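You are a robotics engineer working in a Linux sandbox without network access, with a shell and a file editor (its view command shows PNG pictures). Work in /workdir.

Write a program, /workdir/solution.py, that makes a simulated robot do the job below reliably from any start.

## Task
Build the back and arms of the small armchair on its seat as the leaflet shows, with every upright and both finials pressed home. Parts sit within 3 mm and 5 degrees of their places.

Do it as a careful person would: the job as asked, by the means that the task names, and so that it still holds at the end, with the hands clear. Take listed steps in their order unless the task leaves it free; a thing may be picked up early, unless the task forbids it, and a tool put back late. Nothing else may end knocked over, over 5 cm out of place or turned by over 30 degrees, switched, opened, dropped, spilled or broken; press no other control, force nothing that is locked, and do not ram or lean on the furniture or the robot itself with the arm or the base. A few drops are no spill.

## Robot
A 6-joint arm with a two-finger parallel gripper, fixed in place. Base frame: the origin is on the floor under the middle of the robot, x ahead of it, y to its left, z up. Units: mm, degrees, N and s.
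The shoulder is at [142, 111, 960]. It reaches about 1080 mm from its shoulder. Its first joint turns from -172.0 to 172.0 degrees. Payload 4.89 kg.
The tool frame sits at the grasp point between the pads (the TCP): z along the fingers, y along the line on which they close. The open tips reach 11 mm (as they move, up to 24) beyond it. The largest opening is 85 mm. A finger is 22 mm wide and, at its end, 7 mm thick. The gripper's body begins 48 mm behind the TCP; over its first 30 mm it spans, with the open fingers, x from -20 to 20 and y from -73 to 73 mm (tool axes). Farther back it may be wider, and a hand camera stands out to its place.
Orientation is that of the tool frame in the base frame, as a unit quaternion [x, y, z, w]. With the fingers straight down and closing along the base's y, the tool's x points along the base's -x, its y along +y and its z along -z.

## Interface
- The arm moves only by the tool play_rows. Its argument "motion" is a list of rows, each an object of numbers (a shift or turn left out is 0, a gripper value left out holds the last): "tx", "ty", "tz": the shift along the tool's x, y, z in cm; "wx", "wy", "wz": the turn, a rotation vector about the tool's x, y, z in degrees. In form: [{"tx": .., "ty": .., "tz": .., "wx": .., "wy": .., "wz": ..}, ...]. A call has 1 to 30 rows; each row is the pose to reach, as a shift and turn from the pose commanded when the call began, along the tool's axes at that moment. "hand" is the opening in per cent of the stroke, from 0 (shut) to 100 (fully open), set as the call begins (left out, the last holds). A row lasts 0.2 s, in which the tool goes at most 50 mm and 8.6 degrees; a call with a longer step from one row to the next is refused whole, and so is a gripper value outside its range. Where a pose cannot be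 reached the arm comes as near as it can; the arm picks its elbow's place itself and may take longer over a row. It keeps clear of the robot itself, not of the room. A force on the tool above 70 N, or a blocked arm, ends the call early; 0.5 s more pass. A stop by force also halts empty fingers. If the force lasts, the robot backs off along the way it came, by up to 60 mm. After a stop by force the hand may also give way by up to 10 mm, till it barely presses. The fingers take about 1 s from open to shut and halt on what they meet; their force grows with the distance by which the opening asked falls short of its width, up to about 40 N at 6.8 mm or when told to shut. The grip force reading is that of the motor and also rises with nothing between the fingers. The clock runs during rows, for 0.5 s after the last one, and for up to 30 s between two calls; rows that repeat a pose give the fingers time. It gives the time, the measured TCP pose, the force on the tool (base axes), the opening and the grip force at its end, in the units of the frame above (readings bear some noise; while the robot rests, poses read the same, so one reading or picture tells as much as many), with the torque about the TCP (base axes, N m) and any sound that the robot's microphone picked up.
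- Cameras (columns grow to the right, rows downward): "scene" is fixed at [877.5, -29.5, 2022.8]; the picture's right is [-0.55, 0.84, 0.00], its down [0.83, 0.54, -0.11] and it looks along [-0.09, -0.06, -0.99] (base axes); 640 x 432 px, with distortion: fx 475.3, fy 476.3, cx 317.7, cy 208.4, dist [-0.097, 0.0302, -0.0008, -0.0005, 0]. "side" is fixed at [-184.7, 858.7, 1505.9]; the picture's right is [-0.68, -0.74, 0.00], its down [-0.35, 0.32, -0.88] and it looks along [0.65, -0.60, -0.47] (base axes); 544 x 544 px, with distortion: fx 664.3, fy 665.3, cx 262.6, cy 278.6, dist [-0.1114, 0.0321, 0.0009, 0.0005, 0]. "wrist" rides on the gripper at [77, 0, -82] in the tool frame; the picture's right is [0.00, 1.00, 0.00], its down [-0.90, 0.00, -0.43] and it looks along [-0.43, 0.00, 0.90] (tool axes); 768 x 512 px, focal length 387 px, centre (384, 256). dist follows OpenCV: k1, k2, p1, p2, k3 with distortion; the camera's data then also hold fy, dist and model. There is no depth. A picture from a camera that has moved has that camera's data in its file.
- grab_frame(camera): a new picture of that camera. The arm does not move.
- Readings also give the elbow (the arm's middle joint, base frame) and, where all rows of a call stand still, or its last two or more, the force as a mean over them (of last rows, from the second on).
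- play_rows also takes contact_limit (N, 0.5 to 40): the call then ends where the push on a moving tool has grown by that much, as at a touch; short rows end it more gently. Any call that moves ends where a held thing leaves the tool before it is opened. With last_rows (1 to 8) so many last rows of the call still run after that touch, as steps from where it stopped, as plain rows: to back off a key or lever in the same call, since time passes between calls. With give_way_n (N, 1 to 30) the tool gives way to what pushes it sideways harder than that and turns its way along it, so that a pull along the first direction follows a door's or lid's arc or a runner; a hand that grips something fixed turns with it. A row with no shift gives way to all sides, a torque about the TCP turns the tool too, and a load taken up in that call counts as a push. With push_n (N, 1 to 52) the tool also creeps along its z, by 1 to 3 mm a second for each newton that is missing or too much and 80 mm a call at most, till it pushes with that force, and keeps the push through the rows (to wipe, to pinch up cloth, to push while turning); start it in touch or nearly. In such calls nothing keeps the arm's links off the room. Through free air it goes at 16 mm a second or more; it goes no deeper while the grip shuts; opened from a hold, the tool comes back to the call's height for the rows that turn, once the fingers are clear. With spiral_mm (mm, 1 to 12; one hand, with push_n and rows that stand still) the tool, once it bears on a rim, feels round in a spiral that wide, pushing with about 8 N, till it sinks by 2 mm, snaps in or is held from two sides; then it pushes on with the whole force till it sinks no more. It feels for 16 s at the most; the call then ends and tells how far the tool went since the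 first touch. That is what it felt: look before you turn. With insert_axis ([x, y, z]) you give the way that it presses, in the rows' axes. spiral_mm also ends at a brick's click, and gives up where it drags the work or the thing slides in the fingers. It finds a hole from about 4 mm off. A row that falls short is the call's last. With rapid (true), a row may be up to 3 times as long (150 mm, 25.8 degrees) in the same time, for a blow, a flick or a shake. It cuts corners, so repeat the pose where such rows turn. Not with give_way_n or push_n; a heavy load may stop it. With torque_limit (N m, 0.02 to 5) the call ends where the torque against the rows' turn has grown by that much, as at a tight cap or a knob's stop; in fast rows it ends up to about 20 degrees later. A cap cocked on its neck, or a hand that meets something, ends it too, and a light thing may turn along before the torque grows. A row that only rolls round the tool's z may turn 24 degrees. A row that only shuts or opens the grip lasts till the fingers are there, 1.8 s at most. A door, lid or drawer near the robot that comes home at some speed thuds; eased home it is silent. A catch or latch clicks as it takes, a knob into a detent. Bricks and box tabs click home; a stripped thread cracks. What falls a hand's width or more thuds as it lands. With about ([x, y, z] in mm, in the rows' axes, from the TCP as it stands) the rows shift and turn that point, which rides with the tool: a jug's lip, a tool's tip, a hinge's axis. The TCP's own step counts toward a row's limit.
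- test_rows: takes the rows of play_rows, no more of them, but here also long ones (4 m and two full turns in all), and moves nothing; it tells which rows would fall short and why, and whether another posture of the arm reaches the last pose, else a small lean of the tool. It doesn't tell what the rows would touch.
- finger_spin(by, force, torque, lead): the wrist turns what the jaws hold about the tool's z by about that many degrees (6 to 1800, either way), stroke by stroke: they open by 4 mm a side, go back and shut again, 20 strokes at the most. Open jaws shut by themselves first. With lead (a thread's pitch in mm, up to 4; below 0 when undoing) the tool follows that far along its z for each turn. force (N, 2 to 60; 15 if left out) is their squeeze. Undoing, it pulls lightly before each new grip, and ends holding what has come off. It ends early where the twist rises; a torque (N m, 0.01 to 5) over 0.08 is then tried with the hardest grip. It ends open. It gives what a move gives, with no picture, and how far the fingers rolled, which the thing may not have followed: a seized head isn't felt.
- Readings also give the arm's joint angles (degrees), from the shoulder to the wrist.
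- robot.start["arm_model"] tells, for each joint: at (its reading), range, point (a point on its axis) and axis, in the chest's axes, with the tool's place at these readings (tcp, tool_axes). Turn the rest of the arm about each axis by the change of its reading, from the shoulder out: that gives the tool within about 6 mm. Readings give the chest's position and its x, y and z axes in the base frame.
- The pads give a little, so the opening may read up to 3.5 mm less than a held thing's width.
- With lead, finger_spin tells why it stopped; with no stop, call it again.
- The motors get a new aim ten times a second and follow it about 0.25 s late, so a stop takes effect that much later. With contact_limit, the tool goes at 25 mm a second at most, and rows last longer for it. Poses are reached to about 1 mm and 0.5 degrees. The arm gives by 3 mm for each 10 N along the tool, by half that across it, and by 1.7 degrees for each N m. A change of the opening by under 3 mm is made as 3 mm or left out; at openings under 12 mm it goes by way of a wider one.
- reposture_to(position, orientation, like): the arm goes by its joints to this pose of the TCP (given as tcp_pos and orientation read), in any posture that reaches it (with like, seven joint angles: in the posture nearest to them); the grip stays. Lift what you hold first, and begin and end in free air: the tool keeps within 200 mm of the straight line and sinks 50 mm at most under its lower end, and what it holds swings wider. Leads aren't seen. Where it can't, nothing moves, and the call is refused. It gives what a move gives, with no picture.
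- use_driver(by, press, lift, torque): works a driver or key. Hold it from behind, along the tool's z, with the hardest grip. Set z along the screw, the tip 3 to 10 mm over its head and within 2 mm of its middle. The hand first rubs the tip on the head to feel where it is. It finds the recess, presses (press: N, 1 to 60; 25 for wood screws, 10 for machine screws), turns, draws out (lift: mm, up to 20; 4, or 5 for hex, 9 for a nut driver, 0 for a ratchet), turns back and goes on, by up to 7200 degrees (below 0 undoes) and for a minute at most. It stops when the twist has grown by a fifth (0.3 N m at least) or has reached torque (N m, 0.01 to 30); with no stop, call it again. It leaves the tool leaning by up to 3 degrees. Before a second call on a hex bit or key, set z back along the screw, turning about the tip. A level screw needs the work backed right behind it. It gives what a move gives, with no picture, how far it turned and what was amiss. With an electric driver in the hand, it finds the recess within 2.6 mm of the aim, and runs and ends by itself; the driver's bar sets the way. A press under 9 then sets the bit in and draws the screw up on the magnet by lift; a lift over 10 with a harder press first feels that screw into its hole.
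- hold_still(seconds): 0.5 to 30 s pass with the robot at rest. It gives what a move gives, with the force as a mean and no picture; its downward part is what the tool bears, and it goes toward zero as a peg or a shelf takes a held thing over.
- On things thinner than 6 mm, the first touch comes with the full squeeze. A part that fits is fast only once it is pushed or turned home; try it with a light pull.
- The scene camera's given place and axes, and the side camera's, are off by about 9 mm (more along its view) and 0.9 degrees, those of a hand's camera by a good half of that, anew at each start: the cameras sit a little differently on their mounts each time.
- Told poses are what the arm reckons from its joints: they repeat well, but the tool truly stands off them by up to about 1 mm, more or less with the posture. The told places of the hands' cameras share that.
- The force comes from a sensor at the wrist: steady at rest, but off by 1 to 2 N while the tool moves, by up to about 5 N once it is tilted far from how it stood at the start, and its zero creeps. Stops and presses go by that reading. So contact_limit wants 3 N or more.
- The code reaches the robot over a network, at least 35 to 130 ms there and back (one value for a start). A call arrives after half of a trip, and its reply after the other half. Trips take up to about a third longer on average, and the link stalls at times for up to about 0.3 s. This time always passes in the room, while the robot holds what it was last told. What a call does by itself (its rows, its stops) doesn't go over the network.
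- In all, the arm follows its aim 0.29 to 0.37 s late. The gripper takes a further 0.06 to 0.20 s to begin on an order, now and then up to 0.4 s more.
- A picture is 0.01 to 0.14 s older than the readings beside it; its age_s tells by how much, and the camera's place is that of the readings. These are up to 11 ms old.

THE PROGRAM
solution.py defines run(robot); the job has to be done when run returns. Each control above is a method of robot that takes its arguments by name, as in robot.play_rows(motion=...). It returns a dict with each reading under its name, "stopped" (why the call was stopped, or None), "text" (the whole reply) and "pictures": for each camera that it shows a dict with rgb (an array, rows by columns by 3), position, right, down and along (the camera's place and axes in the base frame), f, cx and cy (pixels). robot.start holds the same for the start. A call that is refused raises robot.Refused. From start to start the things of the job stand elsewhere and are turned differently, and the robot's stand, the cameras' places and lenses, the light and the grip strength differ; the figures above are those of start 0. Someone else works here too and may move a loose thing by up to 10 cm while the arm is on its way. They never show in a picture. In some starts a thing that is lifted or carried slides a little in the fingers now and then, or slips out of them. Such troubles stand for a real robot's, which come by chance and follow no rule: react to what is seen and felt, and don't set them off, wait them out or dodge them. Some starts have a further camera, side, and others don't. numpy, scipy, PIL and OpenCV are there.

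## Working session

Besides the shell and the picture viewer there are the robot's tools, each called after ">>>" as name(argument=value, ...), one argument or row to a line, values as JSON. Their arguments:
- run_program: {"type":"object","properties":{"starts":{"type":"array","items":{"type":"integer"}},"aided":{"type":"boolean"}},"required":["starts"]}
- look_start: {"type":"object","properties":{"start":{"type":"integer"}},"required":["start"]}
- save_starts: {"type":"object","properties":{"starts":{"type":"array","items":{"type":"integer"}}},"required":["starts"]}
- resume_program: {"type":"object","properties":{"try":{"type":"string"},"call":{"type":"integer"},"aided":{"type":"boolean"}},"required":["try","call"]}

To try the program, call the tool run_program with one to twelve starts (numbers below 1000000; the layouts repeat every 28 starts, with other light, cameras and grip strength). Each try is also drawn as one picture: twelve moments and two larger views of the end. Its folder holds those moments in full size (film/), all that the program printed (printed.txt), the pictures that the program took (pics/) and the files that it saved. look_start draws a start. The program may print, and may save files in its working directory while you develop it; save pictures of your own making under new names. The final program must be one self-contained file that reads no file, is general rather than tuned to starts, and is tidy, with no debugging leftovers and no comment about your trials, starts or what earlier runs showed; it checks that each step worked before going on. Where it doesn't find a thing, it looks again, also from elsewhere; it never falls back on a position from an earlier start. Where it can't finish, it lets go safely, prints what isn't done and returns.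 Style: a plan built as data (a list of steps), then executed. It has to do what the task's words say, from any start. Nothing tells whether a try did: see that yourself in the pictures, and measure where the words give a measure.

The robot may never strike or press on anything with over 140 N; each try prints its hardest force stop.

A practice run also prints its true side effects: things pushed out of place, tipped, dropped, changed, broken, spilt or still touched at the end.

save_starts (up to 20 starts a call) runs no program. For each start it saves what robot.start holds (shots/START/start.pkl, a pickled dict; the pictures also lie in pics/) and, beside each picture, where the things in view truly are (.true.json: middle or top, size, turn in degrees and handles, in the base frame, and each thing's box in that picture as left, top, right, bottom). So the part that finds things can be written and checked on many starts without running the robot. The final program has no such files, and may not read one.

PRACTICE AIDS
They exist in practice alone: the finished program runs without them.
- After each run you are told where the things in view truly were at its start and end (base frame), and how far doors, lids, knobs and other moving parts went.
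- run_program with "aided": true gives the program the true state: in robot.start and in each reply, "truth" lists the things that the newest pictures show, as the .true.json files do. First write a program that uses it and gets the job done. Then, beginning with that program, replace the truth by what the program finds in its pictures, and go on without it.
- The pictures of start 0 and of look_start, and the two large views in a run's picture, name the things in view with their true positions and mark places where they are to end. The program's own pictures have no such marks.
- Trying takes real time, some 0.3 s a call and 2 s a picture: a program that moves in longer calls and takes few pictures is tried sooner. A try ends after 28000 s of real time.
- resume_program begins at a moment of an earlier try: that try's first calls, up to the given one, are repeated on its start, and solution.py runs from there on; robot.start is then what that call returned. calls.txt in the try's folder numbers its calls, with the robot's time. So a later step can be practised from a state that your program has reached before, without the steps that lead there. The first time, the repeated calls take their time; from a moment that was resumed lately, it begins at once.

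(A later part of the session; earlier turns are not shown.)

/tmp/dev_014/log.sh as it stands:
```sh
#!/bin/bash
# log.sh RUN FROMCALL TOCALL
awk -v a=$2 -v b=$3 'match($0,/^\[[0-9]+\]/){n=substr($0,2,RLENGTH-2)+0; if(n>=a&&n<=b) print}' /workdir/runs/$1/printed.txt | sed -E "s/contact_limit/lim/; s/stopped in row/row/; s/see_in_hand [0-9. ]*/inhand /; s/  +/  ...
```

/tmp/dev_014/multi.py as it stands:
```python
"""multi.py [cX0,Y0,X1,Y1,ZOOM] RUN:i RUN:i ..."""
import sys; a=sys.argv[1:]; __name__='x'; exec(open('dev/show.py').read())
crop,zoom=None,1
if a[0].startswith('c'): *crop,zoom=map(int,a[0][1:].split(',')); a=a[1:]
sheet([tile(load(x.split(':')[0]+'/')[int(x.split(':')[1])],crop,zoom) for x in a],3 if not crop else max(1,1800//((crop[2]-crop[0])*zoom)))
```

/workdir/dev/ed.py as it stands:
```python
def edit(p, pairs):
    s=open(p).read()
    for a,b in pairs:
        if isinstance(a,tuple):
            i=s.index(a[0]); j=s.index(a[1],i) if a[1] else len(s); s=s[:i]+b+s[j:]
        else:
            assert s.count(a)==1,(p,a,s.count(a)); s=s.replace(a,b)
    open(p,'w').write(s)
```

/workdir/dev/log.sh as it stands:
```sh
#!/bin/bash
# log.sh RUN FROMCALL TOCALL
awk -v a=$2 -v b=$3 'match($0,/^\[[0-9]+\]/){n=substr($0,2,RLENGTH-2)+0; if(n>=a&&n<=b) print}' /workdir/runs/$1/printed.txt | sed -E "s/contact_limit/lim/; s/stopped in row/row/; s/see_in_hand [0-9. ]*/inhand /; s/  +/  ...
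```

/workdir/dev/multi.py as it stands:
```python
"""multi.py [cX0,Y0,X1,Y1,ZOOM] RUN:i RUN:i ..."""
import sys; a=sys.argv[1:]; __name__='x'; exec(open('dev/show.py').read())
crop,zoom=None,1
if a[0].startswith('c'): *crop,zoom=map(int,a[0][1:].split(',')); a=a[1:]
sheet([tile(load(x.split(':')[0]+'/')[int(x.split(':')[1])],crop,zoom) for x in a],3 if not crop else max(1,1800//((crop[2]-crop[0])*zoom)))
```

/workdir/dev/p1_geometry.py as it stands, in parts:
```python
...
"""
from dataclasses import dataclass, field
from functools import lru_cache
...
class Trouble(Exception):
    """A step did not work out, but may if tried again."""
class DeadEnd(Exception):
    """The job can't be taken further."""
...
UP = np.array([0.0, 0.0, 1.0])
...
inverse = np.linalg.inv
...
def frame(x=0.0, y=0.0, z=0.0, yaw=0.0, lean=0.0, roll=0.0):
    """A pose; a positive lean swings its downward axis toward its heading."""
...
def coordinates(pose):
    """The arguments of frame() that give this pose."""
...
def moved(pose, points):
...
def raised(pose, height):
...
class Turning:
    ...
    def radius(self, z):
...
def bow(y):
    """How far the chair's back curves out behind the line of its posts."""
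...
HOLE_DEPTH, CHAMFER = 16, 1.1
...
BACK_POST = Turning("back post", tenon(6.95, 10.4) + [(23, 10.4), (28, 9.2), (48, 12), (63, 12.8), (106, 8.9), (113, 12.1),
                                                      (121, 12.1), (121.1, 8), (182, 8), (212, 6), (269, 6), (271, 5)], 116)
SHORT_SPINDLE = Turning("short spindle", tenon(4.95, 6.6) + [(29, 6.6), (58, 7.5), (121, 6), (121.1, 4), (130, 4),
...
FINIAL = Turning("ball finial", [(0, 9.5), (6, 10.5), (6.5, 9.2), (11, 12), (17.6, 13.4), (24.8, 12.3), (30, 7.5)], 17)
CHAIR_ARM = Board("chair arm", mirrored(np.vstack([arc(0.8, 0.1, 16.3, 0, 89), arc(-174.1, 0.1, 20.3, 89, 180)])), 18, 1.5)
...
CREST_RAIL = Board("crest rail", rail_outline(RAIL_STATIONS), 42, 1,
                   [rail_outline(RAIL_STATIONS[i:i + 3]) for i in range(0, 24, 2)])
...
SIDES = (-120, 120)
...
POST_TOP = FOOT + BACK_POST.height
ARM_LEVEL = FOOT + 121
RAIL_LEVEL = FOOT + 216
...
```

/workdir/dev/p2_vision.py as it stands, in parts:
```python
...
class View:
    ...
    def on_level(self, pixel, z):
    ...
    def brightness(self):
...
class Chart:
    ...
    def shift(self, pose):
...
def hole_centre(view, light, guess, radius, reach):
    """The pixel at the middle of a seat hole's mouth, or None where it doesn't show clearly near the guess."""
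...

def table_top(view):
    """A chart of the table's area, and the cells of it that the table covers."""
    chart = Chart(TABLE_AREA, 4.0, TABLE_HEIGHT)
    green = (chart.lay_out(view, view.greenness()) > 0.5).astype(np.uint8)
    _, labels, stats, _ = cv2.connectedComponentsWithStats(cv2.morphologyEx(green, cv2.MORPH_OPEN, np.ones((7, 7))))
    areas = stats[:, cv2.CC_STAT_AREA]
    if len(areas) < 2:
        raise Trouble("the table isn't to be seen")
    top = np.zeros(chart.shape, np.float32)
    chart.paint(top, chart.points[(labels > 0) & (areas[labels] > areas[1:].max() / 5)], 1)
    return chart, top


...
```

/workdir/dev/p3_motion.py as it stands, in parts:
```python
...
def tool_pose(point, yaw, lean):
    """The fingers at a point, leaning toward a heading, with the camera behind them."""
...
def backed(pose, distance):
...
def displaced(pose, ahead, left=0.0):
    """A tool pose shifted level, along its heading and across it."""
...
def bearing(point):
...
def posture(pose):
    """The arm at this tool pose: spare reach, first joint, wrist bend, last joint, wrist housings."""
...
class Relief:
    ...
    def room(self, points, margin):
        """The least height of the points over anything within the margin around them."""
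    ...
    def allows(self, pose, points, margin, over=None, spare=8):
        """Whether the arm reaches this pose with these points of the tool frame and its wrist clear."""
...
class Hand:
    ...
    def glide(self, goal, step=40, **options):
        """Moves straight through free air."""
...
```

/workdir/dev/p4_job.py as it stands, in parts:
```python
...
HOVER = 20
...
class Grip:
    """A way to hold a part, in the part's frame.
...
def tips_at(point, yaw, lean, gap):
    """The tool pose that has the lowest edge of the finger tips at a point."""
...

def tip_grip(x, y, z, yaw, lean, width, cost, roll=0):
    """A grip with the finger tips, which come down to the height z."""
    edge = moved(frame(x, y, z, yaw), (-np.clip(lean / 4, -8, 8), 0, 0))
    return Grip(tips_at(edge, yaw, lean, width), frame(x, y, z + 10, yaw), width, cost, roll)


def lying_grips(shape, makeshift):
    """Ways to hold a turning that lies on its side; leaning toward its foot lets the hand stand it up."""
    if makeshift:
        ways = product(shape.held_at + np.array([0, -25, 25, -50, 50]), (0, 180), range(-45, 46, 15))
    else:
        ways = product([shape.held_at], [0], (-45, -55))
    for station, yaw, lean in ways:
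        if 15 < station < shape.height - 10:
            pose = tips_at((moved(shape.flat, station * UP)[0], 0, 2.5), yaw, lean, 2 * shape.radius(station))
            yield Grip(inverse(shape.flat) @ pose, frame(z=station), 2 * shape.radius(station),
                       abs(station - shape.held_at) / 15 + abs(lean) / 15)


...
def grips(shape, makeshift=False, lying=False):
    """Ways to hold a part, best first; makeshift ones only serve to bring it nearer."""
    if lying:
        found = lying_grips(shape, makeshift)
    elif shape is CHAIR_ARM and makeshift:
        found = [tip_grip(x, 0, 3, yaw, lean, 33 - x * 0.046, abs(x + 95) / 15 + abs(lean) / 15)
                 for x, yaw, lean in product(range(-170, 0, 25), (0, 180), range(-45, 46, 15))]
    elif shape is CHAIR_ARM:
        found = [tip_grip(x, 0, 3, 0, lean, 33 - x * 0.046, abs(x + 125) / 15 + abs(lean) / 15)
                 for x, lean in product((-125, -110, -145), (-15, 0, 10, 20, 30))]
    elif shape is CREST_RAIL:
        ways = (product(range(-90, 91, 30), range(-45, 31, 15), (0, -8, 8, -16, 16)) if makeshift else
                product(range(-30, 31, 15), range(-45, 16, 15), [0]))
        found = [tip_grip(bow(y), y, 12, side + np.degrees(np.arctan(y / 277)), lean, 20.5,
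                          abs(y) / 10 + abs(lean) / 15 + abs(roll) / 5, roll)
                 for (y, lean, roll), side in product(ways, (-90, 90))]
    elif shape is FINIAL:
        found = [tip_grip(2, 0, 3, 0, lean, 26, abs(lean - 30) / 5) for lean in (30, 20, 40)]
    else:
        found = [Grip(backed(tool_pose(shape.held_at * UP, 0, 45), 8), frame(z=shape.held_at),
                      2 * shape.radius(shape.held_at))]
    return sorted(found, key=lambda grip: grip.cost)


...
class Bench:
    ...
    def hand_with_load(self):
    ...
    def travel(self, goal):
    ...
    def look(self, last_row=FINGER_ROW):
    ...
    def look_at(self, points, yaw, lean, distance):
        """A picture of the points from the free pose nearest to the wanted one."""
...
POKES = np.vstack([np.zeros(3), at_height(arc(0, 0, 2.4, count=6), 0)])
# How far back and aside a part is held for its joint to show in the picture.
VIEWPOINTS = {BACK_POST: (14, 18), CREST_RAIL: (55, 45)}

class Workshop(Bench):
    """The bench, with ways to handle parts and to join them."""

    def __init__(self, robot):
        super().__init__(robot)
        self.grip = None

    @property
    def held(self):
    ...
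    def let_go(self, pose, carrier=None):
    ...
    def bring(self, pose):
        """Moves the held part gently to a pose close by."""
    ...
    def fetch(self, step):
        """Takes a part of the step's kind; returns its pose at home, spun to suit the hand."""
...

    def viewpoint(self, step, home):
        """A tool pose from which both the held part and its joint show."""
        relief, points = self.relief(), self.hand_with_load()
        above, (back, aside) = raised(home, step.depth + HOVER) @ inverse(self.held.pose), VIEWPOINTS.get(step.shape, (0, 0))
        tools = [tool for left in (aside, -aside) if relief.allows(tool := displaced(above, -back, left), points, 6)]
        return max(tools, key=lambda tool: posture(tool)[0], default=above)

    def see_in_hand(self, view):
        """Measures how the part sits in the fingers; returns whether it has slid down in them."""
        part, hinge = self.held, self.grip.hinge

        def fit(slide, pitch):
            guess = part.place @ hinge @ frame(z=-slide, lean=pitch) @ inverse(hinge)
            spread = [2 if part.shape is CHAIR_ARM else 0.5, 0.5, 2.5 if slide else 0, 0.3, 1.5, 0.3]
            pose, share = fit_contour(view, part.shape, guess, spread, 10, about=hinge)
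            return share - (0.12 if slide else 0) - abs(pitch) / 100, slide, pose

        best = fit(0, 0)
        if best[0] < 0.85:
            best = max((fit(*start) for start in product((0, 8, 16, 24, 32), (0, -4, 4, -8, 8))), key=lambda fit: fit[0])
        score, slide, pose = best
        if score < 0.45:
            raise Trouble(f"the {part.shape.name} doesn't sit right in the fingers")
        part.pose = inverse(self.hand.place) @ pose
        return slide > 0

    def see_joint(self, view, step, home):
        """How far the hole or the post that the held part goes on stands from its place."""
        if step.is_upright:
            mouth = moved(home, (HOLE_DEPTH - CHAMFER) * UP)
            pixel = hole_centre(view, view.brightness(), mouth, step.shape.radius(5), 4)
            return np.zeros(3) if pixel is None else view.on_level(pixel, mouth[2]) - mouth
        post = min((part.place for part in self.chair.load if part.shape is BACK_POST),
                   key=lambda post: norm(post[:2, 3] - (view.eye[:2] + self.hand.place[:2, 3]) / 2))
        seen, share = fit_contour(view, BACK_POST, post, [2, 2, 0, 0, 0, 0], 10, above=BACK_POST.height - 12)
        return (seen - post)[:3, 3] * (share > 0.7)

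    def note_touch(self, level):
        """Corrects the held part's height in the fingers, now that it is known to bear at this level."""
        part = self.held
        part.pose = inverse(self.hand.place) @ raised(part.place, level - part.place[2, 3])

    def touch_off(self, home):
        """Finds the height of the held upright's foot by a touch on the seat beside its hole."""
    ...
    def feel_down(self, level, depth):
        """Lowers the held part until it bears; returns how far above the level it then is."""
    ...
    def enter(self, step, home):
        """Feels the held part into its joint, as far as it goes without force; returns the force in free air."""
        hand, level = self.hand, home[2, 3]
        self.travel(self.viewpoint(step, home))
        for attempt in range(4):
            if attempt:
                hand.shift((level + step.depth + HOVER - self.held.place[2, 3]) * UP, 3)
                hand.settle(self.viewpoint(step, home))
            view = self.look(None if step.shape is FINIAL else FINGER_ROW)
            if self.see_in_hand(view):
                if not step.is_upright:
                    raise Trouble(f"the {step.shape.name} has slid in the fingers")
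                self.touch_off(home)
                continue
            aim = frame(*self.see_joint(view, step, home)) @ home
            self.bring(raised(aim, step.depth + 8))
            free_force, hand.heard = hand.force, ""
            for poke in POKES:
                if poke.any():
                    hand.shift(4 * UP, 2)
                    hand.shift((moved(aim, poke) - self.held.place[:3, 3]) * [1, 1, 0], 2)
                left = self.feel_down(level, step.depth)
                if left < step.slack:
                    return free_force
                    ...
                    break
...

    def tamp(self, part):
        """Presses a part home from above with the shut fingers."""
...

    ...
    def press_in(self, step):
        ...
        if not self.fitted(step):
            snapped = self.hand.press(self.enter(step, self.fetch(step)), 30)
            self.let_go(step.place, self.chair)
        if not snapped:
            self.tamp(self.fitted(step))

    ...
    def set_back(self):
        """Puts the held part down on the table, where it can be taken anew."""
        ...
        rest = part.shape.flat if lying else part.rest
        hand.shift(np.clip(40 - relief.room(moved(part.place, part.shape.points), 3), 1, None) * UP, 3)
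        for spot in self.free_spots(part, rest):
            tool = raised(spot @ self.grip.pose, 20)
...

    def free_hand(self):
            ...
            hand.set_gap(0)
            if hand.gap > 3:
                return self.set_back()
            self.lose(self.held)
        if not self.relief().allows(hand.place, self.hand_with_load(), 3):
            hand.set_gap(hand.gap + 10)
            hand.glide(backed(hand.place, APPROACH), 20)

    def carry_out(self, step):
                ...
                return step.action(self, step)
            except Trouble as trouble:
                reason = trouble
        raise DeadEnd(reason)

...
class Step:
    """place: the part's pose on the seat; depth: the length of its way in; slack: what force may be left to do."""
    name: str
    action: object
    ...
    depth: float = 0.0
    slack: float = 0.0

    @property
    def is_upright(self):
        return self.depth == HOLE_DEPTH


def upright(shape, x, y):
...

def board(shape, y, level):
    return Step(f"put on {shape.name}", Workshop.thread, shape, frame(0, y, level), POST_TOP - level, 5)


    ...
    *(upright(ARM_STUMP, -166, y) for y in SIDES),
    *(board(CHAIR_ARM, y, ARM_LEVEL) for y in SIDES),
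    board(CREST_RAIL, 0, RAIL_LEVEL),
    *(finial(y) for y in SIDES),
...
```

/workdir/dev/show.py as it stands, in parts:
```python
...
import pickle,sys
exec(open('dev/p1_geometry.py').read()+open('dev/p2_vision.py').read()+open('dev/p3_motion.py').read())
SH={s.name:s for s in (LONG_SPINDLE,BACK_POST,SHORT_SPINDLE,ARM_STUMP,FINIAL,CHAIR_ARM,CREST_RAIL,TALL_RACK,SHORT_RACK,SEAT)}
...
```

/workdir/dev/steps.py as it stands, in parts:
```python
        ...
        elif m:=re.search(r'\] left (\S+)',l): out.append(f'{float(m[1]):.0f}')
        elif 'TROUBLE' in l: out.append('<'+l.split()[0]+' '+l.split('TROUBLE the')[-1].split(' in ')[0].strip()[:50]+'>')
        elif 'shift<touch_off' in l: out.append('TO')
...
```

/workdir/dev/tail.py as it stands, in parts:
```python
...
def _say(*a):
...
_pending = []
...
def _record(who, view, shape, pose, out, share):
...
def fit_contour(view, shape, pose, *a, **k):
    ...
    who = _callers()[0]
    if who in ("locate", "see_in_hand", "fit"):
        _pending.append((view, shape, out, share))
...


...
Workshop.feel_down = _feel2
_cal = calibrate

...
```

```bash
cd /workdir; dev/log.sh 017_start8 520 576 200 | grep -v "find "; echo; dev/log.sh 017_start14 412 449 200 | grep -v "find "; echo;  dev/log.sh 017_start17 438 447 200;
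```

```text
[521] fit#54 confirm crest rail moved [0.6 0.4 0. 0. 0. 0.] share 1.00 yaw 80.1 true-fit [0.3 -2.3 -0.7] yaw -10.0 tilt 0
[525] set_gap<take<fetch hand: 0.0 [842.5 316.7 775.9] F [0.3 -0.2 0.6] M0.10 gap 20.9 44.1 
[526] shift<take<fetch lim: 7 [842.6 317.5 820.6] F [0.6 0.1 -1.6] M0.13 gap 20.9 44.0 
[532] fit#55 inhand crest rail moved [0.4 0.5 -19.9 1.3 0.1 0.] share 0.90 yaw 0.2 true-fit [-0.9 -0.3 2.4] yaw -90.0 tilt 0
[532] TROUBLE the crest rail has slid in the fingers in enter<carry_out<_carry2
[533] set_gap<free_hand hand: 0.0 [778.6 -44.5 1072.8] F [0.6 -0.2 -1.5] M0.09 gap 20.9 44.1 
[534] shift<set_back<free_hand [778.7 -44.5 1073.3] F [0.5 -0.1 -1.4] M0.06 gap 20.9 44.1 
[540] shift<put_down<set_back lim: 5 [721.9 293.7 792.9] F [0.7 0. 0.6] M0.18 gap 20.9 44.1 row 22: touch 
[541] set_gap<let_go<put_down hand: 37.6 [721.9 293.7 792.9] F [0.7 0.2 0.4] M0.14 gap 32.3 0.1 
[546] fit#56 locate 1.00 0.04 crest rail moved [-7.1 -1.2 0.7 0. 0. -0.5] share 1.00 yaw 83.5 true-fit [0.7 -0.8 -0.7] yaw -7.0 tilt 0
[547] set_gap<take<fetch hand: 37.6 [690. 204.4 993.4] F [0. -0.1 -0.8] M0.04 gap 31.9 0.0 
[549] fit#57 confirm crest rail moved [0.6 0.3 0. 0. 0. 0.] share 1.00 yaw 83.5 true-fit [0.9 -1.4 -0.7] yaw -7.0 tilt 0
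[551] glide<settle<take lim: 8 [722.1 294.5 805.6] F [0.8 0. 1.7] M0.12 gap 32.3 0.8 row 8: touch 
[551] TROUBLE the hand was row 8: the force on the tool changed by as much as was asked; the commanded pose now lies on the rows line, as far along as the tool got in glide<settle<take<fetch
[559] fit#58 locate 0.93 0.08 crest rail moved [-4.8 -3.7 0.7 0. 0. -0.1] share 0.93 yaw 83.9 true-fit [0. -0.8 -0.7] yaw -6.0 tilt 0
[560] set_gap<take<fetch hand: 37.6 [628.6 185.7 990.8] F [0.1 -0.1 -0.5] M0.10 gap 31.9 0.1 
[562] fit#59 confirm crest rail moved [0.6 -0.3 0. 0. 0. -0.] share 1.00 yaw 83.9 true-fit [-0.4 -1.4 -0.7] yaw -6.0 tilt 0
[567] set_gap<take<fetch hand: 0.0 [664.8 281.1 776.5] F [0.3 0.2 0.6] M0.12 gap 20.9 43.8 
[568] shift<take<fetch lim: 7 [664.7 281.1 821.3] F [0.5 0.2 -1.6] M0.12 gap 20.9 44.3 
[574] fit#60 inhand crest rail moved [0.7 0.3 -7. 0.5 0.1 -0.1] share 0.97 yaw 0.1 true-fit [-0.6 -0.1 0.6] yaw -90.0 tilt 0
[574] TROUBLE the crest rail has slid in the fingers in enter<carry_out<_carry2
[575] set_gap<free_hand hand: 0.0 [778.9 -43.4 1073.2] F [0.5 0. -1.2] M0.06 gap 20.9 43.3 
[576] shift<set_back<free_hand [779.2 -43.2 1074.2] F [0.6 0.1 -1.1] M0.13 gap 20.9 44.2 

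[412] fit#44 locate 1.00 0.41 chair arm moved [0.1 0. 0. 0. 0. -0.] share 1.00 yaw 5.8 true-fit [-0.7 -0.6 0.4] yaw -84.0 tilt 0
[413] set_gap<take<fetch hand: 60.0 [757.3 -476.9 979.6] F [-0.3 0.1 0.5] M0.02 gap 51.7 0.0 
[415] fit#45 confirm chair arm moved [-1. 0.2 0. 0. 0. -0.] share 0.87 yaw 5.8 true-fit [0.4 -0.8 0.4] yaw -84.0 tilt 0
[419] set_gap<take<fetch hand: 0.0 [765.4 -546.1 763.9] F [0.4 -0.3 0.7] M0.09 gap 39.2 23.9 
[420] shift<take<fetch lim: 7 [765.3 -545.9 808.4] F [0.8 -0.6 -0.2] M0.16 gap 39.2 24.2 
[426] fit#46 inhand chair arm moved [-0.9 0.4 -13.4 -0. 0.3 -0.1] share 0.88 yaw -0.5 true-fit [-0. -0.1 -0.] yaw -90.0 tilt 1
[426] TROUBLE the chair arm has slid in the fingers in enter<carry_out<_carry2
[427] set_gap<free_hand hand: 0.0 [673.6 19.6 1061.4] F [0.5 -1.2 -0.6] M0.21 gap 39.2 24.2 
[428] shift<set_back<free_hand [673.4 19.8 1062.] F [0.9 -0.8 -0.4] M0.19 gap 39.2 23.9 
[434] shift<put_down<set_back lim: 5 [595.1 164.7 776.6] F [-0.1 -0.5 1.3] M0.09 gap 39.2 24.0 row 25: touch 
[435] set_gap<let_go<put_down hand: 60.0 [595.2 164.7 776.6] F [0.1 -0.5 1.] M0.09 gap 51.2 0.0 
[440] fit#47 locate 0.93 0.59 chair arm moved [-8.1 -3.4 -0.4 0. 0. -0.] share 0.93 yaw 80.0 true-fit [-1.1 0.6 0.4] yaw -10.0 tilt 0
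[441] set_gap<take<fetch hand: 60.0 [522.1 178.7 980.2] F [0.5 -1. 0.2] M0.16 gap 51.2 0.0 
[443] fit#48 confirm chair arm moved [-0.6 0.9 0. 0. 0. -0.] share 0.89 yaw 80.0 true-fit [-0.1 1.1 0.4] yaw -10.0 tilt 0
[447] set_gap<take<fetch hand: 0.0 [594.4 163.7 764.5] F [0.4 -0.6 0.2] M0.12 gap 0.0 19.6 
[447] TROUBLE the fingers missed the chair arm in take<fetch<carry_out
[448] set_gap<free_hand hand: 11.8 [594.4 163.7 764.5] F [0.4 -0.6 0.2] M0.07 gap 9.9 0.1 

[438] set_gap<take<fetch hand: 0.0 [833.2 412.9 775.3] F [-0.3 0.7 0.2] M0.19 gap 20.7 39.0 
[439] shift<take<fetch lim: 7 [833.2 412.5 820.1] F [-0.5 0.9 -2.3] M0.12 gap 20.7 38.6 
[446] fit#51 inhand crest rail moved [0.2 0.6 -3.4 1.5 0. -0.] share 0.97 yaw -0.0 true-fit [-0.4 -1. 3.3] yaw -90.0 tilt 1
[446] TROUBLE the crest rail has slid in the fingers in enter<carry_out<_carry2
[447] set_gap<free_hand hand: 0.0 [829.3 -44.8 1072.4] F [-0.7 0.8 -1.6] M0.18 gap 20.7 39.3 
```

```bash
cd /workdir; cp -r dev /tmp/dev_017; python - <<'P'
import sys; sys.path.insert(0,'dev')
from ed import edit
edit('dev/p4_job.py',[
(('def tip_grip(','def lying_grips'),'''def tip_grip(shape, x, y, z, yaw, lean, width, cost, roll=0):
    """A grip on a board with the finger tips, which come down to the height z; the pads bear evenly around x, y."""
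    angle, depth = np.radians(abs(lean)), shape.height - z
    ahead = min(22 * np.cos(angle), depth / np.tan(angle)) if lean else 0
    behind = min(37 * np.sin(angle), depth * np.tan(angle))
    edge = moved(frame(x, y, z, yaw), (np.sign(lean) * (behind - ahead) / 2, 0, 0))
    return Grip(tips_at(edge, yaw, lean, width), frame(x, y, z + 10, yaw), width, cost, roll)


def standing_grip(shape, lean, setback, cost=0):
    """A grip on a turning that stands upright."""
    width = 2 * shape.radius(shape.held_at + np.arange(-14, 15)).max()
    return Grip(backed(tool_pose(shape.held_at * UP, 0, lean), setback), frame(z=shape.held_at), width, cost)


'''),
('tip_grip(x, 0, 3, yaw, lean, 33','tip_grip(shape, x, 0, 3, yaw, lean, 33'),
('tip_grip(x, 0, 3, 0, lean, 33','tip_grip(shape, x, 0, 3, 0, lean, 33'),
('tip_grip(bow(y), y, 12,','tip_grip(shape, bow(y), y, 12,'),
(('        found = [tip_grip(2, 0, 3,','    return sorted(found'),'''        found = [standing_grip(shape, lean, 13, abs(lean - 30) / 5) for lean in (30, 20, 40)]
    else:
        found = [standing_grip(shape, 45, 8)]
'''),
(('# How far back and aside','class Workshop'),'''

'''),
(('    def viewpoint(','    def note_touch'),'''    def viewpoint(self, step, home):
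        """A tool pose from which both the held part and its joint show; a post is held aside for that."""
        relief, points = self.relief(), self.hand_with_load()
        above = raised(home, step.depth + HOVER) @ inverse(self.held.pose)
        tools = [displaced(above, -14, left) for left in (18, -18) if step.shape is BACK_POST]
        return max((tool for tool in tools if relief.allows(tool, points, 6)), key=lambda tool: posture(tool)[0],
                   default=above)

    def see_in_hand(self, view):
        """Measures how the part sits in the fingers; returns whether it has slid down in them."""
        part, hinge = self.held, self.grip.hinge
        along, turn = {CHAIR_ARM: (2, 0.3), CREST_RAIL: (0.5, 0.7)}.get(part.shape, (0.5, 0.3))

        def fit(slide, pitch):
            guess = part.place @ hinge @ frame(z=-slide, lean=pitch) @ inverse(hinge)
            spread = [along, 0.5, 2.5 if slide else 0, 0.3, 1.5, turn]
            pose, share = fit_contour(view, part.shape, guess, spread, 10, about=hinge)
            return share - (0.12 if slide else 0) - abs(pitch) / 100, slide, pose

        best = fit(0, 0)
        if best[0] < 0.85:
            slides = np.arange(0, part.shape.height - hinge[2, 3] + 14, 8)
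            best = max((fit(*start) for start in product(slides, (0, -4, 4, -8, 8))), key=lambda fit: fit[0])
        score, slide, pose = best
        if score < 0.45:
            raise Trouble(f"the {part.shape.name} doesn't sit right in the fingers")
        part.pose = inverse(self.hand.place) @ pose
        return slide > 0

    def see_joint(self, view, step, home):
        """How far the hole or the post that the held part goes on stands from its place."""
        if step.is_upright:
            place = moved(home, (HOLE_DEPTH - CHAMFER) * UP)
            pixel = hole_centre(view, view.brightness(), place, step.shape.radius(5), 4)
            seen = None if pixel is None else view.on_level(pixel, place[2])
        else:
            place = moved(home, step.depth * UP)
            seen = post_top(view, place, [np.zeros(3)])
        return np.zeros(3) if seen is None else seen - place

    def find_post(self, place):
        """Where the top of a post is: it has some play in its hole."""
        for turn, lean in ((0, 30), (35, 20), (-35, 40)):
            view = self.look_at(place[None], bearing(self.chair.place[:3, 3]) + turn, lean, 170)
            if (top := post_top(view, place, 2.2 * POKES)) is not None:
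                return top
        raise DeadEnd("a back post doesn't stand in its place")

'''),
(('''                if not step.is_upright:
                    raise Trouble(f"the {step.shape.name} has slid''','''                self.touch_off(home)'''),'''                if step.shape is FINIAL:
                    raise Trouble("the finial has slid in the fingers")
'''),
('''    def tamp(self, part):''','''    def level_out(self, step):
        """Turns the held board level about its highest hole, lest it wedge; returns that hole's height."""
        self.see_in_hand(self.look())
        x, y, _, yaw, *_ = coordinates(self.held.place)
        height = moved(self.held.place, step.holes)[:, 2].max()
        self.bring(frame(x, y, height + 1, yaw))
        return height

    def slip_over(self, step, home, tops):
        """Slips the held board's holes over the posts' tops, one after the other; returns the height it is then at."""
        span = tops[-1] - tops[0]
        slant = frame(yaw=np.degrees(np.arctan2(-span[0], span[1])), roll=2.5) if span.any() else frame(
            yaw=coordinates(home)[3])
        self.travel(self.viewpoint(step, home))
        if self.see_in_hand(self.look()):
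            raise Trouble(f"the {step.shape.name} has slid in the fingers")
        for poke in POKES:
            for top, hole in zip(tops, step.holes):
                self.bring(frame(*top + poke + 5 * UP) @ slant @ frame(*-hole))
                if not self.hand.shift(-(15 if top is tops[-1] else 10) * UP, 1.2, limit=5):
                    break
            height = self.level_out(step)
            if height < top[2] - 5:
                return height
        raise Trouble(f"the {step.shape.name} doesn't go over the posts")

    def lower(self, step, home, height):
        """Lowers the held board along the posts and feels it onto the other uprights."""
        for poke in POKES:
            self.bring(frame(*poke[:2], height - home[2, 3]) @ home)
            if self.feel_down(home[2, 3], step.depth) < step.slack:
                return
            height = self.level_out(step) + 4
        raise Trouble(f"the {step.shape.name} doesn't go onto the uprights")

    def tamp(self, part):'''),
('''            self.enter(step, self.fetch(step))
            self.let_go(step.place, self.chair)
            view''','''            tops = [self.find_post(place) for place in moved(raised(home, step.depth), step.holes)]
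            self.fetch(step)
            self.lower(step, home, self.slip_over(step, home, tops))
            self.let_go(step.place, self.chair)
            view'''),
('''        hand.shift(np.clip(40 - relief.room(moved(part.place, part.shape.points), 3), 1, None) * UP, 3)
''','''        start = hand.place
        if not hand.shift(max(40 - relief.room(moved(part.place, part.shape.points), 3), 1) * UP, 3, limit=5):
            hand.glide(start)
            self.let_go(part.place)
            raise DeadEnd(f"the {part.shape.name} is stuck")
'''),
('''            if hand.gap > 3:
                return self.set_back()
''','''            if hand.gap > 3:
                with suppress(Trouble):
                    self.see_in_hand(self.look())
                return self.set_back()
'''),
('''        except Trouble as trouble:
            print(f"The arm''','''        except (Trouble, DeadEnd) as trouble:
            print(f"The arm'''),
('''    """place: the part's pose on the seat; depth: the length of its way in; slack: what force may be left to do."""
''','''    """One step of the job.

    place: the part's pose on the seat; depth: the length of its way in; slack: how much of that may be left
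    when it first bears; holes: where the posts pass through it.
    """
'''),
('''    slack: float = 0.0

    @property''','''    slack: float = 0.0
    holes: np.ndarray = None

    @property'''),
('''def board(shape, y, level):
    return Step(f"put on {shape.name}", Workshop.thread, shape, frame(0, y, level), POST_TOP - level, 5)
''','''def board(shape, y, level, posts):
    holes = np.array([(0.0, post - y, 0) for post in posts])
    return Step(f"put on {shape.name}", Workshop.thread, shape, frame(0, y, level), POST_TOP - level, 5, holes)
'''),
('board(CHAIR_ARM, y, ARM_LEVEL)','board(CHAIR_ARM, y, ARM_LEVEL, [y])'),
('board(CREST_RAIL, 0, RAIL_LEVEL)','board(CREST_RAIL, 0, RAIL_LEVEL, SIDES)'),
])
edit('dev/p1_geometry.py',[('(271, 5)], 116)','(271, 5)], 100)'),('from dataclasses','from contextlib import suppress\nfrom dataclasses')])
edit('dev/p2_vision.py',[('def table_top(view):','''def post_top(view, place, guesses):
    """The middle of a post's top, sought at some offsets from its place, or None."""
    foot = place - BACK_POST.height * UP
    fits = [fit_contour(view, BACK_POST, frame(*foot + guess), [2, 2, 0, 0, 0, 0], 10, above=BACK_POST.height - 12)
            for guess in guesses]
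    pose, share = max(fits, key=lambda fit: fit[1])
    return moved(pose, BACK_POST.height * UP) if share > 0.7 else None


def table_top(view):''')])
edit('dev/tail.py',[('_cal = calibrate','''_ptop = post_top


def post_top(view, place, guesses):
    _pending.clear()
    out = _ptop(view, place, guesses)
    _, shape, pose, share = max(_pending, key=lambda p: p[3])
    _record("post_top", view, shape, frame(*place - BACK_POST.height * UP), pose, share)
    return out


_lev = Workshop.level_out


def _lev2(self, step):
    out = _lev(self, step)
    _say(f"level {out - (self.chair.place @ step.place)[2, 3] - step.depth:.1f}")
    return out


Workshop.level_out = _lev2
_cal = calibrate'''),('"see_in_hand", "fit")','"see_in_hand", "fit", "post_top")')])
edit('dev/steps.py',[("        elif 'TROUBLE'","""        elif m:=re.search(r'\\] level (\\S+)',l): out.append(f'L{float(m[1]):.0f}')
        elif m:=re.search(r'post_top back post moved \\[ *(\\S+) +(\\S+).*share (\\S+)',l): out.append(f'({m[1]},{m[2]}'+('' if float(m[3])>0.85 else ' s'+m[3])+')')
        elif 'TROUBLE'""")])
P
cat dev/mock.py; dev/resume.sh 017_start19 13 15
```

```text
"""planning only, on the saved starts with true places"""
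import pickle,json,time,sys,os
for n in ('p1_geometry','p2_vision','p3_motion','p4_job'): exec(open(f'dev/{n}.py').read())
np.set_printoptions(suppress=True,linewidth=200,precision=0)
def world(i):
    d=pickle.load(open(f'shots/{i}/start.pkl','rb'))
    T=[]
    for cam in ('scene','side','wrist'):
        f=f'shots/{i}/pics/000_{cam}.true.json'
        if os.path.exists(f):
            for x in json.load(open(f))['things']:
                if not any(y['centre']==x['centre'] for y in T): T.append(x)
    class R: start=d; Refused=KeyError
    s=Workshop(R); v=View(d['pictures']['scene']); s.table_top=table_top(v); sv=Survey(v,*s.table_top)
    by=lambda n:[x for x in T if x['name']==n]
    s.chair.pose,share=sv.find(s.chair); s.leaflet.pose,_=sv.find(s.leaflet)
    if share<0.55 or len(by('back post'))<2 or len(by('arm stump'))<2 or len(by('chair arm'))<2 or not by('curved crest rail'): return None
    for rack,n,off in ((s.racks[0],'back post',84),(s.racks[1],'arm stump',56)):
        c=np.mean([x['centre'] for x in by(n)],0); rack.pose=frame(c[0],c[1],740,by(n)[0]['yaw']+90)@frame(-off)
    sv.discount(s.chair); sv.discount(s.racks[0]); p,sh=sv.find(s.racks[1])
    if sh>0.8:
        s.scene_error=frame(*(s.racks[1].pose-p)[:2,3]); s.chair.pose=s.scene_error@s.chair.pose; s.leaflet.pose=s.scene_error@s.leaflet.pose; s.table_top[0].shift(s.scene_error)
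    s.loose=[Thing(CHAIR_ARM,frame(*x['centre'][:2],740,x['yaw']+90)@frame(89.3)) for x in by('chair arm')]
    x=by('curved crest rail')[0]; s.loose.append(Thing(CREST_RAIL,frame(*x['centre'][:2],740,x['yaw']+90)@frame(-8)))
    return s
OUT=[]
def setpose(h,p,gap=None):
    h.reading=dict(tcp_pos=p[:3,3],orientation=Rotation.from_matrix(p[:3,:3]).as_quat(),finger_gap=h.gap if gap is None else gap,contact_force=[0,0,0])
    return True
Hand.glide=lambda h,g,step=0,**k:setpose(h,g)
def _shift(h,way,step,limit=None):
    setpose(h,frame(*way)@h.place); return not(limit and way[2]<0)
Hand.shift=_shift
Hand.press=lambda *a:True
Hand.set_gap=lambda h,g:setpose(h,h.place,g or h.width)
Bench.look=lambda *a:None
Hand.relax=lambda *a:None
def _locate(s,t):
    c=moved(t.pose,t.shape.centre); s.look_at(moved(t.pose,np.vstack(t.shape.pieces)),bearing(c),25,330)
Bench.locate=_locate
fit_contour=lambda v,sh,p,*a,**k:(p,1)
_take=Workshop.take
def take(s,part,g,pose):
    s.hand.width=g.width; co=coordinates(g.pose@FINGERS_DOWN); sh=part.shape
    r=roomiest(s.relief(part),pose,g.entry,g.opening,LIFT,False)[1]
    OUT.append(str(r)+(f'({co[0] if sh is CHAIR_ARM else co[1]:.0f},{co[3]:.0f},{co[4]:.0f},{g.roll})' if isinstance(sh,Board) else f'({co[4]:.0f})' if sh is FINIAL else ''))
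    _take(s,part,g,pose)
Workshop.take=take
def enter(s,step,home):
    OUT[-1]+='/'+str(roomiest(s.relief(),home,s.grip.pose,s.grip.opening,20,False)[1])
    if step.place[2,3]==FOOT and not s.relief().leeway([raised(home@frame(-18),HOLE_DEPTH)@s.grip.pose],hand_points(round(s.grip.width))): OUT[-1]+='T!'
    vp=s.viewpoint(step,home); s.travel(vp)
    if step.shape in VIEWPOINTS and norm((s.held.place-home)[:2,3])<1: OUT[-1]+='V!'
    s.bring(home)
Workshop.enter=enter
_drag=Workshop.drag
def drag(s,b):
    p=b.pose; _drag(s,b); OUT.append(f'DRAG{norm(b.pose-p):.0f}')
Workshop.drag=drag
_put=Workshop.put_down
def put(s,spot): OUT[-1]+=f'->{moved(spot,s.held.shape.centre)[:2]}'; _put(s,spot)
Workshop.put_down=put
if __name__=='__main__':
  for i in map(int,sys.argv[1:]):
    s=world(i)
    if s is None: print(i,'hidden'); continue
    t=time.time(); setpose(s.hand,PARKING[0]); OUT.clear(); worst=0
    for step in PLAN[1:]:
        t1=time.time()
        try: step.action(s,step)
        except Trouble as e:
            import traceback; print(i,[f.name for f in traceback.extract_tb(e.__traceback__)],e,OUT,s.hand.place[:3,3])
            OUT.append(f'<{step.name}: {e}>')
            if s.hand.load: s.held.put(step.place if step.shape else NOWHERE,s.chair)
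            setpose(s.hand,PARKING[0])
        worst=max(worst,time.time()-t1)
    print(i,s.chair.pose[:2,3],*OUT,f't={time.time()-t:.0f}/{worst:.0f}',flush=True)
runs/017_start19/states.pkl call 364
```

```bash
cd /workdir; python - <<'P'
import sys; sys.path.insert(0,'dev')
from ed import edit
edit('dev/mock.py',[("if step.shape in VIEWPOINTS and","if step.shape is BACK_POST and"),
("Workshop.enter=enter\n","""Workshop.enter=enter
post_top=lambda v,place,g:place
Workshop.slip_over=lambda s,step,home,tops:enter(s,step,home)
Workshop.lower=lambda *a:None
""")])
P
nproc; ls shots | wc -l; time (seq 0 27 | xargs -P 4 -n 7 python dev/mock.py 2>&1 | sort -n | cut -c1-420)
```

```text
2
28
0 [899. -42.] 12/12 12/9 12/6 12/6 12/9 12/9 12/12 12/12 12/12 12/12 12/12 12(-125,0,-0,0)/12 DRAG55 DRAG55 12(-125,0,-0,0)/12 12(0,-90,-0,0)->[800. 400.] 12(33,96,-30,0)/12 12(30)/9 12(30)/9 t=75/47
1 [797. -53.] 12/12 12/9 12/6 12/9 12/6 12/12 12/12 12/12 12/12 12/12 12/12 9(-125,0,-0,0)/12 12(-130,0,20,0)/12 12(0,-90,-0,0)/9 12(30)/12 12(30)/12 t=25/3
2 [845.   1.] 12/12 12/9 12/3 12/6 12/6 12/9 12/12 12/12 12/12 12/12 12/12 12(-125,0,-0,0)/12 12(-125,0,-0,0)/12 12(2,-90,15,0)/9 12(30)/12 12(30)/12 t=26/3
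3 hidden
4 [847. -52.] 12(63,-78,30,-16)->[800. 320.] 12/12 12/9 12/6 12/9 12/6 12/12 12/12 12/12 12/12 12/12 12/12 12(-125,0,-0,0)/12 12(-125,0,-0,0)/12 12(0,-90,-0,0)/6 12(30)/12 12(30)/12 t=26/9
5 [801.  51.] 12/12 12/12 12/6 12/12 12/6 12/12 12/12 12/12 12/12 12/12 12/12 12(-125,0,-0,0)/12 12(-125,0,-0,0)/12 12(0,90,-0,0)/9 12(30)/9 12(30)/12 t=16/2
6 [ 800. -103.] 12(-41,180,15,0)->[ 600. -520.] 12/12 12/9 12/6 12/9 12/12 12/12 12/12 12/12 12/12 12/12 12/12 12(-125,0,-0,0)/12 12(-125,0,-0,0)/12 12(0,-90,-0,0)/9 12(30)/12 12(30)/12 t=16/4
7 [896. -47.] 12/12 12/9 12/6 12/9 12/6 12/12 12/12 12/12 12/12 12/12 12/12 12(-125,0,-0,0)/12 12(-125,0,-0,0)/12 12(0,90,-0,8)->[800. 360.] 12(33,96,-30,0)/9 12(30)/12 12(30)/12 t=35/11
8 [ 793. -102.] 12/12 12/9 12/3 12/6 12/6 12/9 12/12 12/12 12/12 12/12 12/12 12(-125,0,-0,0)/12 12(-125,0,-0,0)/12 12(0,-90,-0,0)/9 12(30)/9 12(30)/9 t=25/4
9 [802.   1.] 12/12 12/9 12/6 12/12 12/9 12/12 12/12 12/12 12/12 12/12 12/12 12(-125,0,-0,0)/12 12(-125,0,-0,0)/12 12(0,-90,-0,0)/9 12(30)/12 12(30)/12 t=23/3
10 [ 796. -153.] 12/12 12/9 12/6 12/6 12/9 12/9 12/12 12/12 12/12 12/12 12/12 12(-125,0,-0,0)/12 12(-125,0,-0,0)/12 12(0,90,-0,0)/6 6(30)/9 12(30)/12 t=25/2
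11 [ 899. -150.] 12/12 12/9 12/3 12/6 12/6 12/9 12/12 12/12 12/12 12/12 12/12 12(-127,0,10,0)/12 DRAG55 DRAG55 DRAG55 12(-125,0,-0,0)/12 12(0,90,-0,0)->[800. 280.] 12(3,90,-45,0)/9 12(30)/12 12(30)/12 t=44/23
12 [ 853. -101.] 12/12 12/9 12/6 12/6 12/6 12/9 12/12 12/12 12/12 12/12 12/12 3(-125,0,-0,0)/12 12(-125,0,-0,0)/12 12(-32,-96,-15,0)/9 12(30)/12 12(30)/12 t=15/2
13 [845.  45.] 12/12 12/9 12/6 12/9 12/9 12/12 12/12 12/12 12/12 12/12 12/12 9(-106,0,-15,0)/9 12(-125,0,-0,0)/12 12(0,90,-0,0)/9 12(30)/12 12(30)/12 t=16/1
14 [ 798. -101.] 12/12 12/9 12/12 12/6 12/12 12/9 12/12 12/12 12/12 12/12 12/12 3(-125,0,-0,0)/12 12(-125,0,-0,0)/12 12(0,-90,-0,0)/9 12(30)/12 12(30)/12 t=25/3
15 [857. -11.] 12/12 12/9 12/9 12/6 12/9 12/9 12/12 12/12 12/12 12/12 12/12 12(-125,0,-0,0)/12 6(-125,0,-0,0)/12 12(0,-90,-0,0)/9 12(30)/12 12(30)/12 t=22/2
16 [ 898. -150.] 12(-3,90,30,0)->[720. 280.] 12/12 12/9 12/6 12/6 12/6 12/9 12/12 12/12 12/12 12/12 12/12 DRAG55 12(-91,0,-15,0)->[ 680. -640.] 12(-125,0,-0,0)/12 12(-127,0,10,0)/12 12(3,90,-45,0)/9 12(30)/9 12(30)/12 t=28/5
17 [ 850. -100.] 12/12 12/9 12/9 12/9 12/12 12/12 12/12 12/12 12/12 12/12 12/12 12(-125,0,-0,0)/12 12(-127,0,10,0)/12 12(0,-90,-0,0)/9 12(30)/12 12(30)/12 t=23/3
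18 hidden
19 [845.  -3.] 12/12 12/12 12/6 12/9 12/9 12/9 12/12 12/12 12/12 12/12 12/12 3(-130,0,20,0)/12 12(-130,0,20,0)/12 12(0,90,-0,0)/9 12(30)/12 12(30)/12 t=23/2
20 hidden
21 [ 896. -100.] 12(-62,0,-45,0)->[680. 200.] 12/12 12/9 12/6 12/6 12/12 12/9 12/12 12/12 12/12 12/12 12/12 12(-125,0,-0,0)/12 6(-145,0,-0,0)/12 12(0,-90,-0,0)->[760. 280.] 12(33,96,-30,0)/9 12(30)/12 12(30)/12 t=57/32
22 [ 897. -100.] 12(-89,0,-30,0)->[ 680. -440.] 12/12 12/9 12/6 12/9 12/6 12/12 12/12 12/12 12/12 12/12 12/12 12(-125,0,-0,0)/12 3(-112,0,10,0)/12 12(-2,90,15,0)->[800. 320.] 12(3,90,-45,0)/9 12(30)/9 12(30)/9 t=31/9
23 [745. -50.] 12/12 12/9 12/6 12/12 12/6 12/12 12/12 12/12 12/12 12/12 12/12 12(-125,0,-0,0)/12 12(-125,0,-0,0)/12 12(0,-90,-0,0)/9 12(30)/12 12(30)/12 t=27/4
24 [ 751. -146.] 12/12 12/9 12/6 12/9 12/9 12/12 12/12 12/12 12/12 12/12 12/12 12(-125,0,-0,0)/12 12(-121,0,-15,0)/12 12(0,-90,-0,0)/9 12(30)/12 12(30)/12 t=26/4
25 [804.  43.] 12/12 12/9 12/6 12/6 12/9 12/9 12/12 12/12 12/12 12/12 12/12 12(-125,0,-0,0)/12 12(-125,0,-0,0)/12 12(0,-90,-0,0)/9 12(30)/12 12(30)/12 t=19/3
26 [850. -99.] 12(-91,180,15,0)->[ 640. -560.] 12/12 12/9 12/3 12/9 12/6 12/12 12/12 12/12 12/12 12/12 12/12 12(-125,0,-0,0)/12 12(-125,0,-0,0)/12 12(0,-90,-0,0)/9 12(30)/9 12(30)/9 t=19/3
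27 [799.  57.] 12/12 12/12 12/3 12/9 12/6 12/12 12/12 12/12 12/12 12/12 12/12 9(-125,0,-0,0)/12 12(-125,0,-0,0)/12 12(0,-90,-0,0)/9 12(30)/9 12(30)/9 t=14/3
real	3m37.271s
user	6m59.177s
sys	0m1.784s
```

>>> resume_program(
  try="runs/017_start19",
  call=364,
  aided=true,
)

```text
start 19: the program ran to its end; ended at 1142 s after 111 calls; force stops 0; side effects: none; picture: runs/018_start19/film.png
truly, at the start (base frame, mm): chair arm middle [816.0, -372.0, 749.0], turned -92.0 degrees; chair arm middle [930.0, -464.0, 749.0], turned -91.0 degrees; curved crest rail middle [808.0, 427.0, 761.0], turned -170.0 degrees; back post middle [884.0, 295.0, 883.0], turned -88.0 degrees; back post middle [886.0, 239.0, 883.0], turned -88.0 degrees; long spindle middle [828.0, 294.0, 863.0], turned -88.0 degrees; long spindle middle [830.0, 238.0, 863.0], turned -88.0 degrees; long spindle middle [772.0, 292.0, 863.0], turned -88.0 degrees; long spindle middle [774.0, 236.0, 863.0], turned -88.0 degrees; long spindle middle [717.0, 262.0, 863.0], turned -88.0 degrees; arm stump middle [800.0, -245.0, 814.0], turned -96.0 degrees; arm stump middle [794.0, -301.0, 814.0], turned -96.0 degrees; short spindle middle [745.0, -239.0, 814.0], turned -96.0 degrees; short spindle middle [739.0, -295.0, 814.0], turned -96.0 degrees; ball finial middle [689.0, -234.0, 791.0], turned -96.0 degrees; ball finial middle [683.0, -289.0, 791.0], turned -96.0 degrees
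truly, at the end (base frame, mm): chair arm middle [759.0, -120.0, 876.0], turned -90.0 degrees; chair arm middle [760.0, 120.0, 876.0], turned -90.0 degrees; curved crest rail middle [856.0, 1.0, 983.0], turned -90.0 degrees; back post middle [849.0, 121.0, 882.0], turned -144.0 degrees; back post middle [848.0, -119.0, 882.0], turned -68.0 degrees; long spindle middle [864.0, 76.0, 861.0], turned -164.0 degrees; long spindle middle [864.0, -76.0, 861.0], turned -46.0 degrees; long spindle middle [872.0, 38.0, 861.0], turned -118.0 degrees; long spindle middle [872.0, -38.0, 861.0], turned -38.0 degrees; long spindle middle [874.0, 0.0, 861.0], turned -111.0 degrees; arm stump middle [682.0, -120.0, 812.0], turned -88.0 degrees; arm stump middle [682.0, 120.0, 812.0], turned -62.0 degrees; short spindle middle [765.0, -120.0, 813.0], turned -86.0 degrees; short spindle middle [765.0, 120.0, 812.0], turned -63.0 degrees; ball finial middle [689.0, -234.0, 791.0], turned -96.0 degrees; ball finial middle [683.0, -289.0, 791.0], turned -96.0 degrees
ft<feel_down<_feel2 {'contact_limit': 5} [874.2   0.7 998.3] F [0.8 0.1 0.9] M0.08 gap 20.8 33.0 stopped in row 7: touch  
[470] left 0.1
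[471]    set_gap<let_go<thread {'hand': 37.6} [874.1   0.7 998.3] F [0.5 0.1 0.2] M0.04 gap 32.3 0.0   
[473] fit#18 thread crest rail moved [-0.2  0.3  0.   0.   0.  -0. ] share 0.95 yaw 0.0 true-fit [ 0.1 -0.  -0.4] yaw -90.0 tilt 0
                                                                                                                                                                                                                                                                                                                                                                                                                                                                                                                                                                                                                                                                                                                                                                                                                                                                                                                                                                                                                                                                                                                                                                                                                                                                                                                                                                                                                                                                                                                                                                                                                                                                                                                                                                                                                                                                                                                                                                                                                                                                                                                                                                                    .
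calls 475 real 216 cpu 7
```

```bash
cd /workdir; dev/log.sh 018_start19 364 475 190 | grep -vE "set_gap|confirm|locate|shift<take"; python dev/multi.py c284,90,484,250,3 018_start19:0 018_start19:6 018_start19:12
```

```text
[364] === step 13 put on chair arm t=0
[366] fit#0 post_top back post moved [-1.5 -0.8 0. 0. 0. 0.] share 0.96 yaw 0.0 true-fit [1.1 0.1 0.1] yaw -68.0 tilt 0
[380] fit#3 inhand chair arm moved [-0.3 0.5 -0.2 0. 0.1 -0.2] share 0.80 yaw 0.0 true-fit [1. -1.4 0.1] yaw -90.0 tilt 0
[384] shift<slip_over lim: 5 [720.3 -121.8 1033.5] F [0.8 0.2 -1.] M0.08 gap 39.0 32.0 
[385] fit#4 inhand chair arm moved [0.4 0.1 0.2 0. -0.1 -0.] share 0.75 yaw 0.0 true-fit [1.3 -1.5 -0.8] yaw -90.0 tilt 0
[388] level -9.1
[392] shift<feel_down<_feel2 lim: 5 [721.7 -120.4 993.7] F [1.3 0.5 -1.2] M0.20 gap 39.0 31.9 
[393] shift<feel_down<_feel2 lim: 5 [721.2 -120.4 953.7] F [0.8 0.4 -1.1] M0.11 gap 39.0 32.9 
[394] shift<feel_down<_feel2 lim: 5 [720.8 -120.4 912.8] F [1.2 0.2 -1.1] M0.15 gap 39.0 31.8 
[395] shift<feel_down<_feel2 lim: 5 [721. -120.3 893.8] F [0.3 0.1 0.1] M0.13 gap 39.0 32.0 row 16: touch 
[395] left 0.9
[398] fit#5 thread chair arm moved [0.3 -0.4 0. 0. 0. -0.2] share 0.96 yaw -0.1 true-fit [1. -0.5 0.6] yaw -90.0 tilt 0
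[398] === step 14 put on chair arm t=948
[400] fit#6 post_top back post moved [-1.2 0.8 0. 0. 0. 0.] share 1.00 yaw 0.0 true-fit [1.3 -1.6 0.1] yaw -144.0 tilt 0
[420] fit#9 inhand chair arm moved [-0.6 0.4 -0.6 0. 0.3 -0.2] share 0.72 yaw 0.2 true-fit [1.3 -1.3 -0.4] yaw -90.0 tilt 0
[424] shift<slip_over lim: 5 [719.3 120.9 1034.] F [0.6 0.3 -1.1] M0.09 gap 39.0 32.0 
[425] fit#10 inhand chair arm moved [0.3 0. 0.5 -0. -0.2 -0.] share 0.67 yaw 0.2 true-fit [0.8 -1. -0.9] yaw -90.0 tilt 0
[426] level -9.3
[428] shift<feel_down<_feel2 lim: 5 [720.8 119.3 994.6] F [0.9 0.6 -0.7] M0.15 gap 39.0 31.5 
[429] shift<feel_down<_feel2 lim: 5 [720.4 119.7 954.] F [1.3 0.5 -1.] M0.18 gap 39.0 32.3 
[430] shift<feel_down<_feel2 lim: 5 [720.6 119.6 914.] F [1.7 0.4 -0.7] M0.24 gap 39.0 32.5 
[431] shift<feel_down<_feel2 lim: 5 [720.2 119.7 893.6] F [1.3 0.3 0.] M0.07 gap 39.0 32.0 row 17: touch 
[431] left 0.6
[434] fit#11 thread chair arm moved [-0.1 0.5 0. 0. 0. 0.] share 0.89 yaw 0.1 true-fit [0.8 -1.1 -0.4] yaw -90.0 tilt 0
[434] === step 15 put on crest rail t=1044
[436] fit#12 post_top back post moved [1.3 -1. 0. 0. 0. 0.] share 0.83 yaw 0.0 true-fit [-0.7 0.2 0.1] yaw -68.0 tilt 1
[438] fit#13 post_top back post moved [1.2 -0.3 0. 0. 0. 0.] share 1.00 yaw 0.0 true-fit [-0.2 -0.5 0.1] yaw -144.0 tilt 0
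[454] fit#16 inhand crest rail moved [-0.1 -0.5 -0. -0.7 -0. 0.2] share 0.97 yaw 0.4 true-fit [-0.1 0.9 -0.2] yaw -90.0 tilt 0
[458] shift<slip_over lim: 5 [876.6 -2.4 1053.4] F [0.9 0.5 -0.9] M0.13 gap 20.8 32.5 
[462] shift<slip_over lim: 5 [875.5 -1.1 1038.2] F [1.3 0.5 -1.] M0.19 gap 20.8 33.1 
[463] fit#17 inhand crest rail moved [0.2 -0.1 0. -0.2 0. 0.1] share 0.97 yaw 0.4 true-fit [0.3 0.7 -0.4] yaw -90.0 tilt 3
[465] level -10.4
[469] shift<feel_down<_feel2 lim: 5 [874. 0.3 1002.7] F [0.4 0.4 -1.6] M0.10 gap 20.8 32.3 
[470] shift<feel_down<_feel2 lim: 5 [874.2 0.7 998.3] F [0.8 0.1 0.9] M0.08 gap 20.8 33.0 row 7: touch 
[470] left 0.1
[473] fit#18 thread crest rail moved [-0.2 0.3 0. 0. 0. -0.] share 0.95 yaw 0.0 true-fit [0.1 -0. -0.4] yaw -90.0 tilt 0
```

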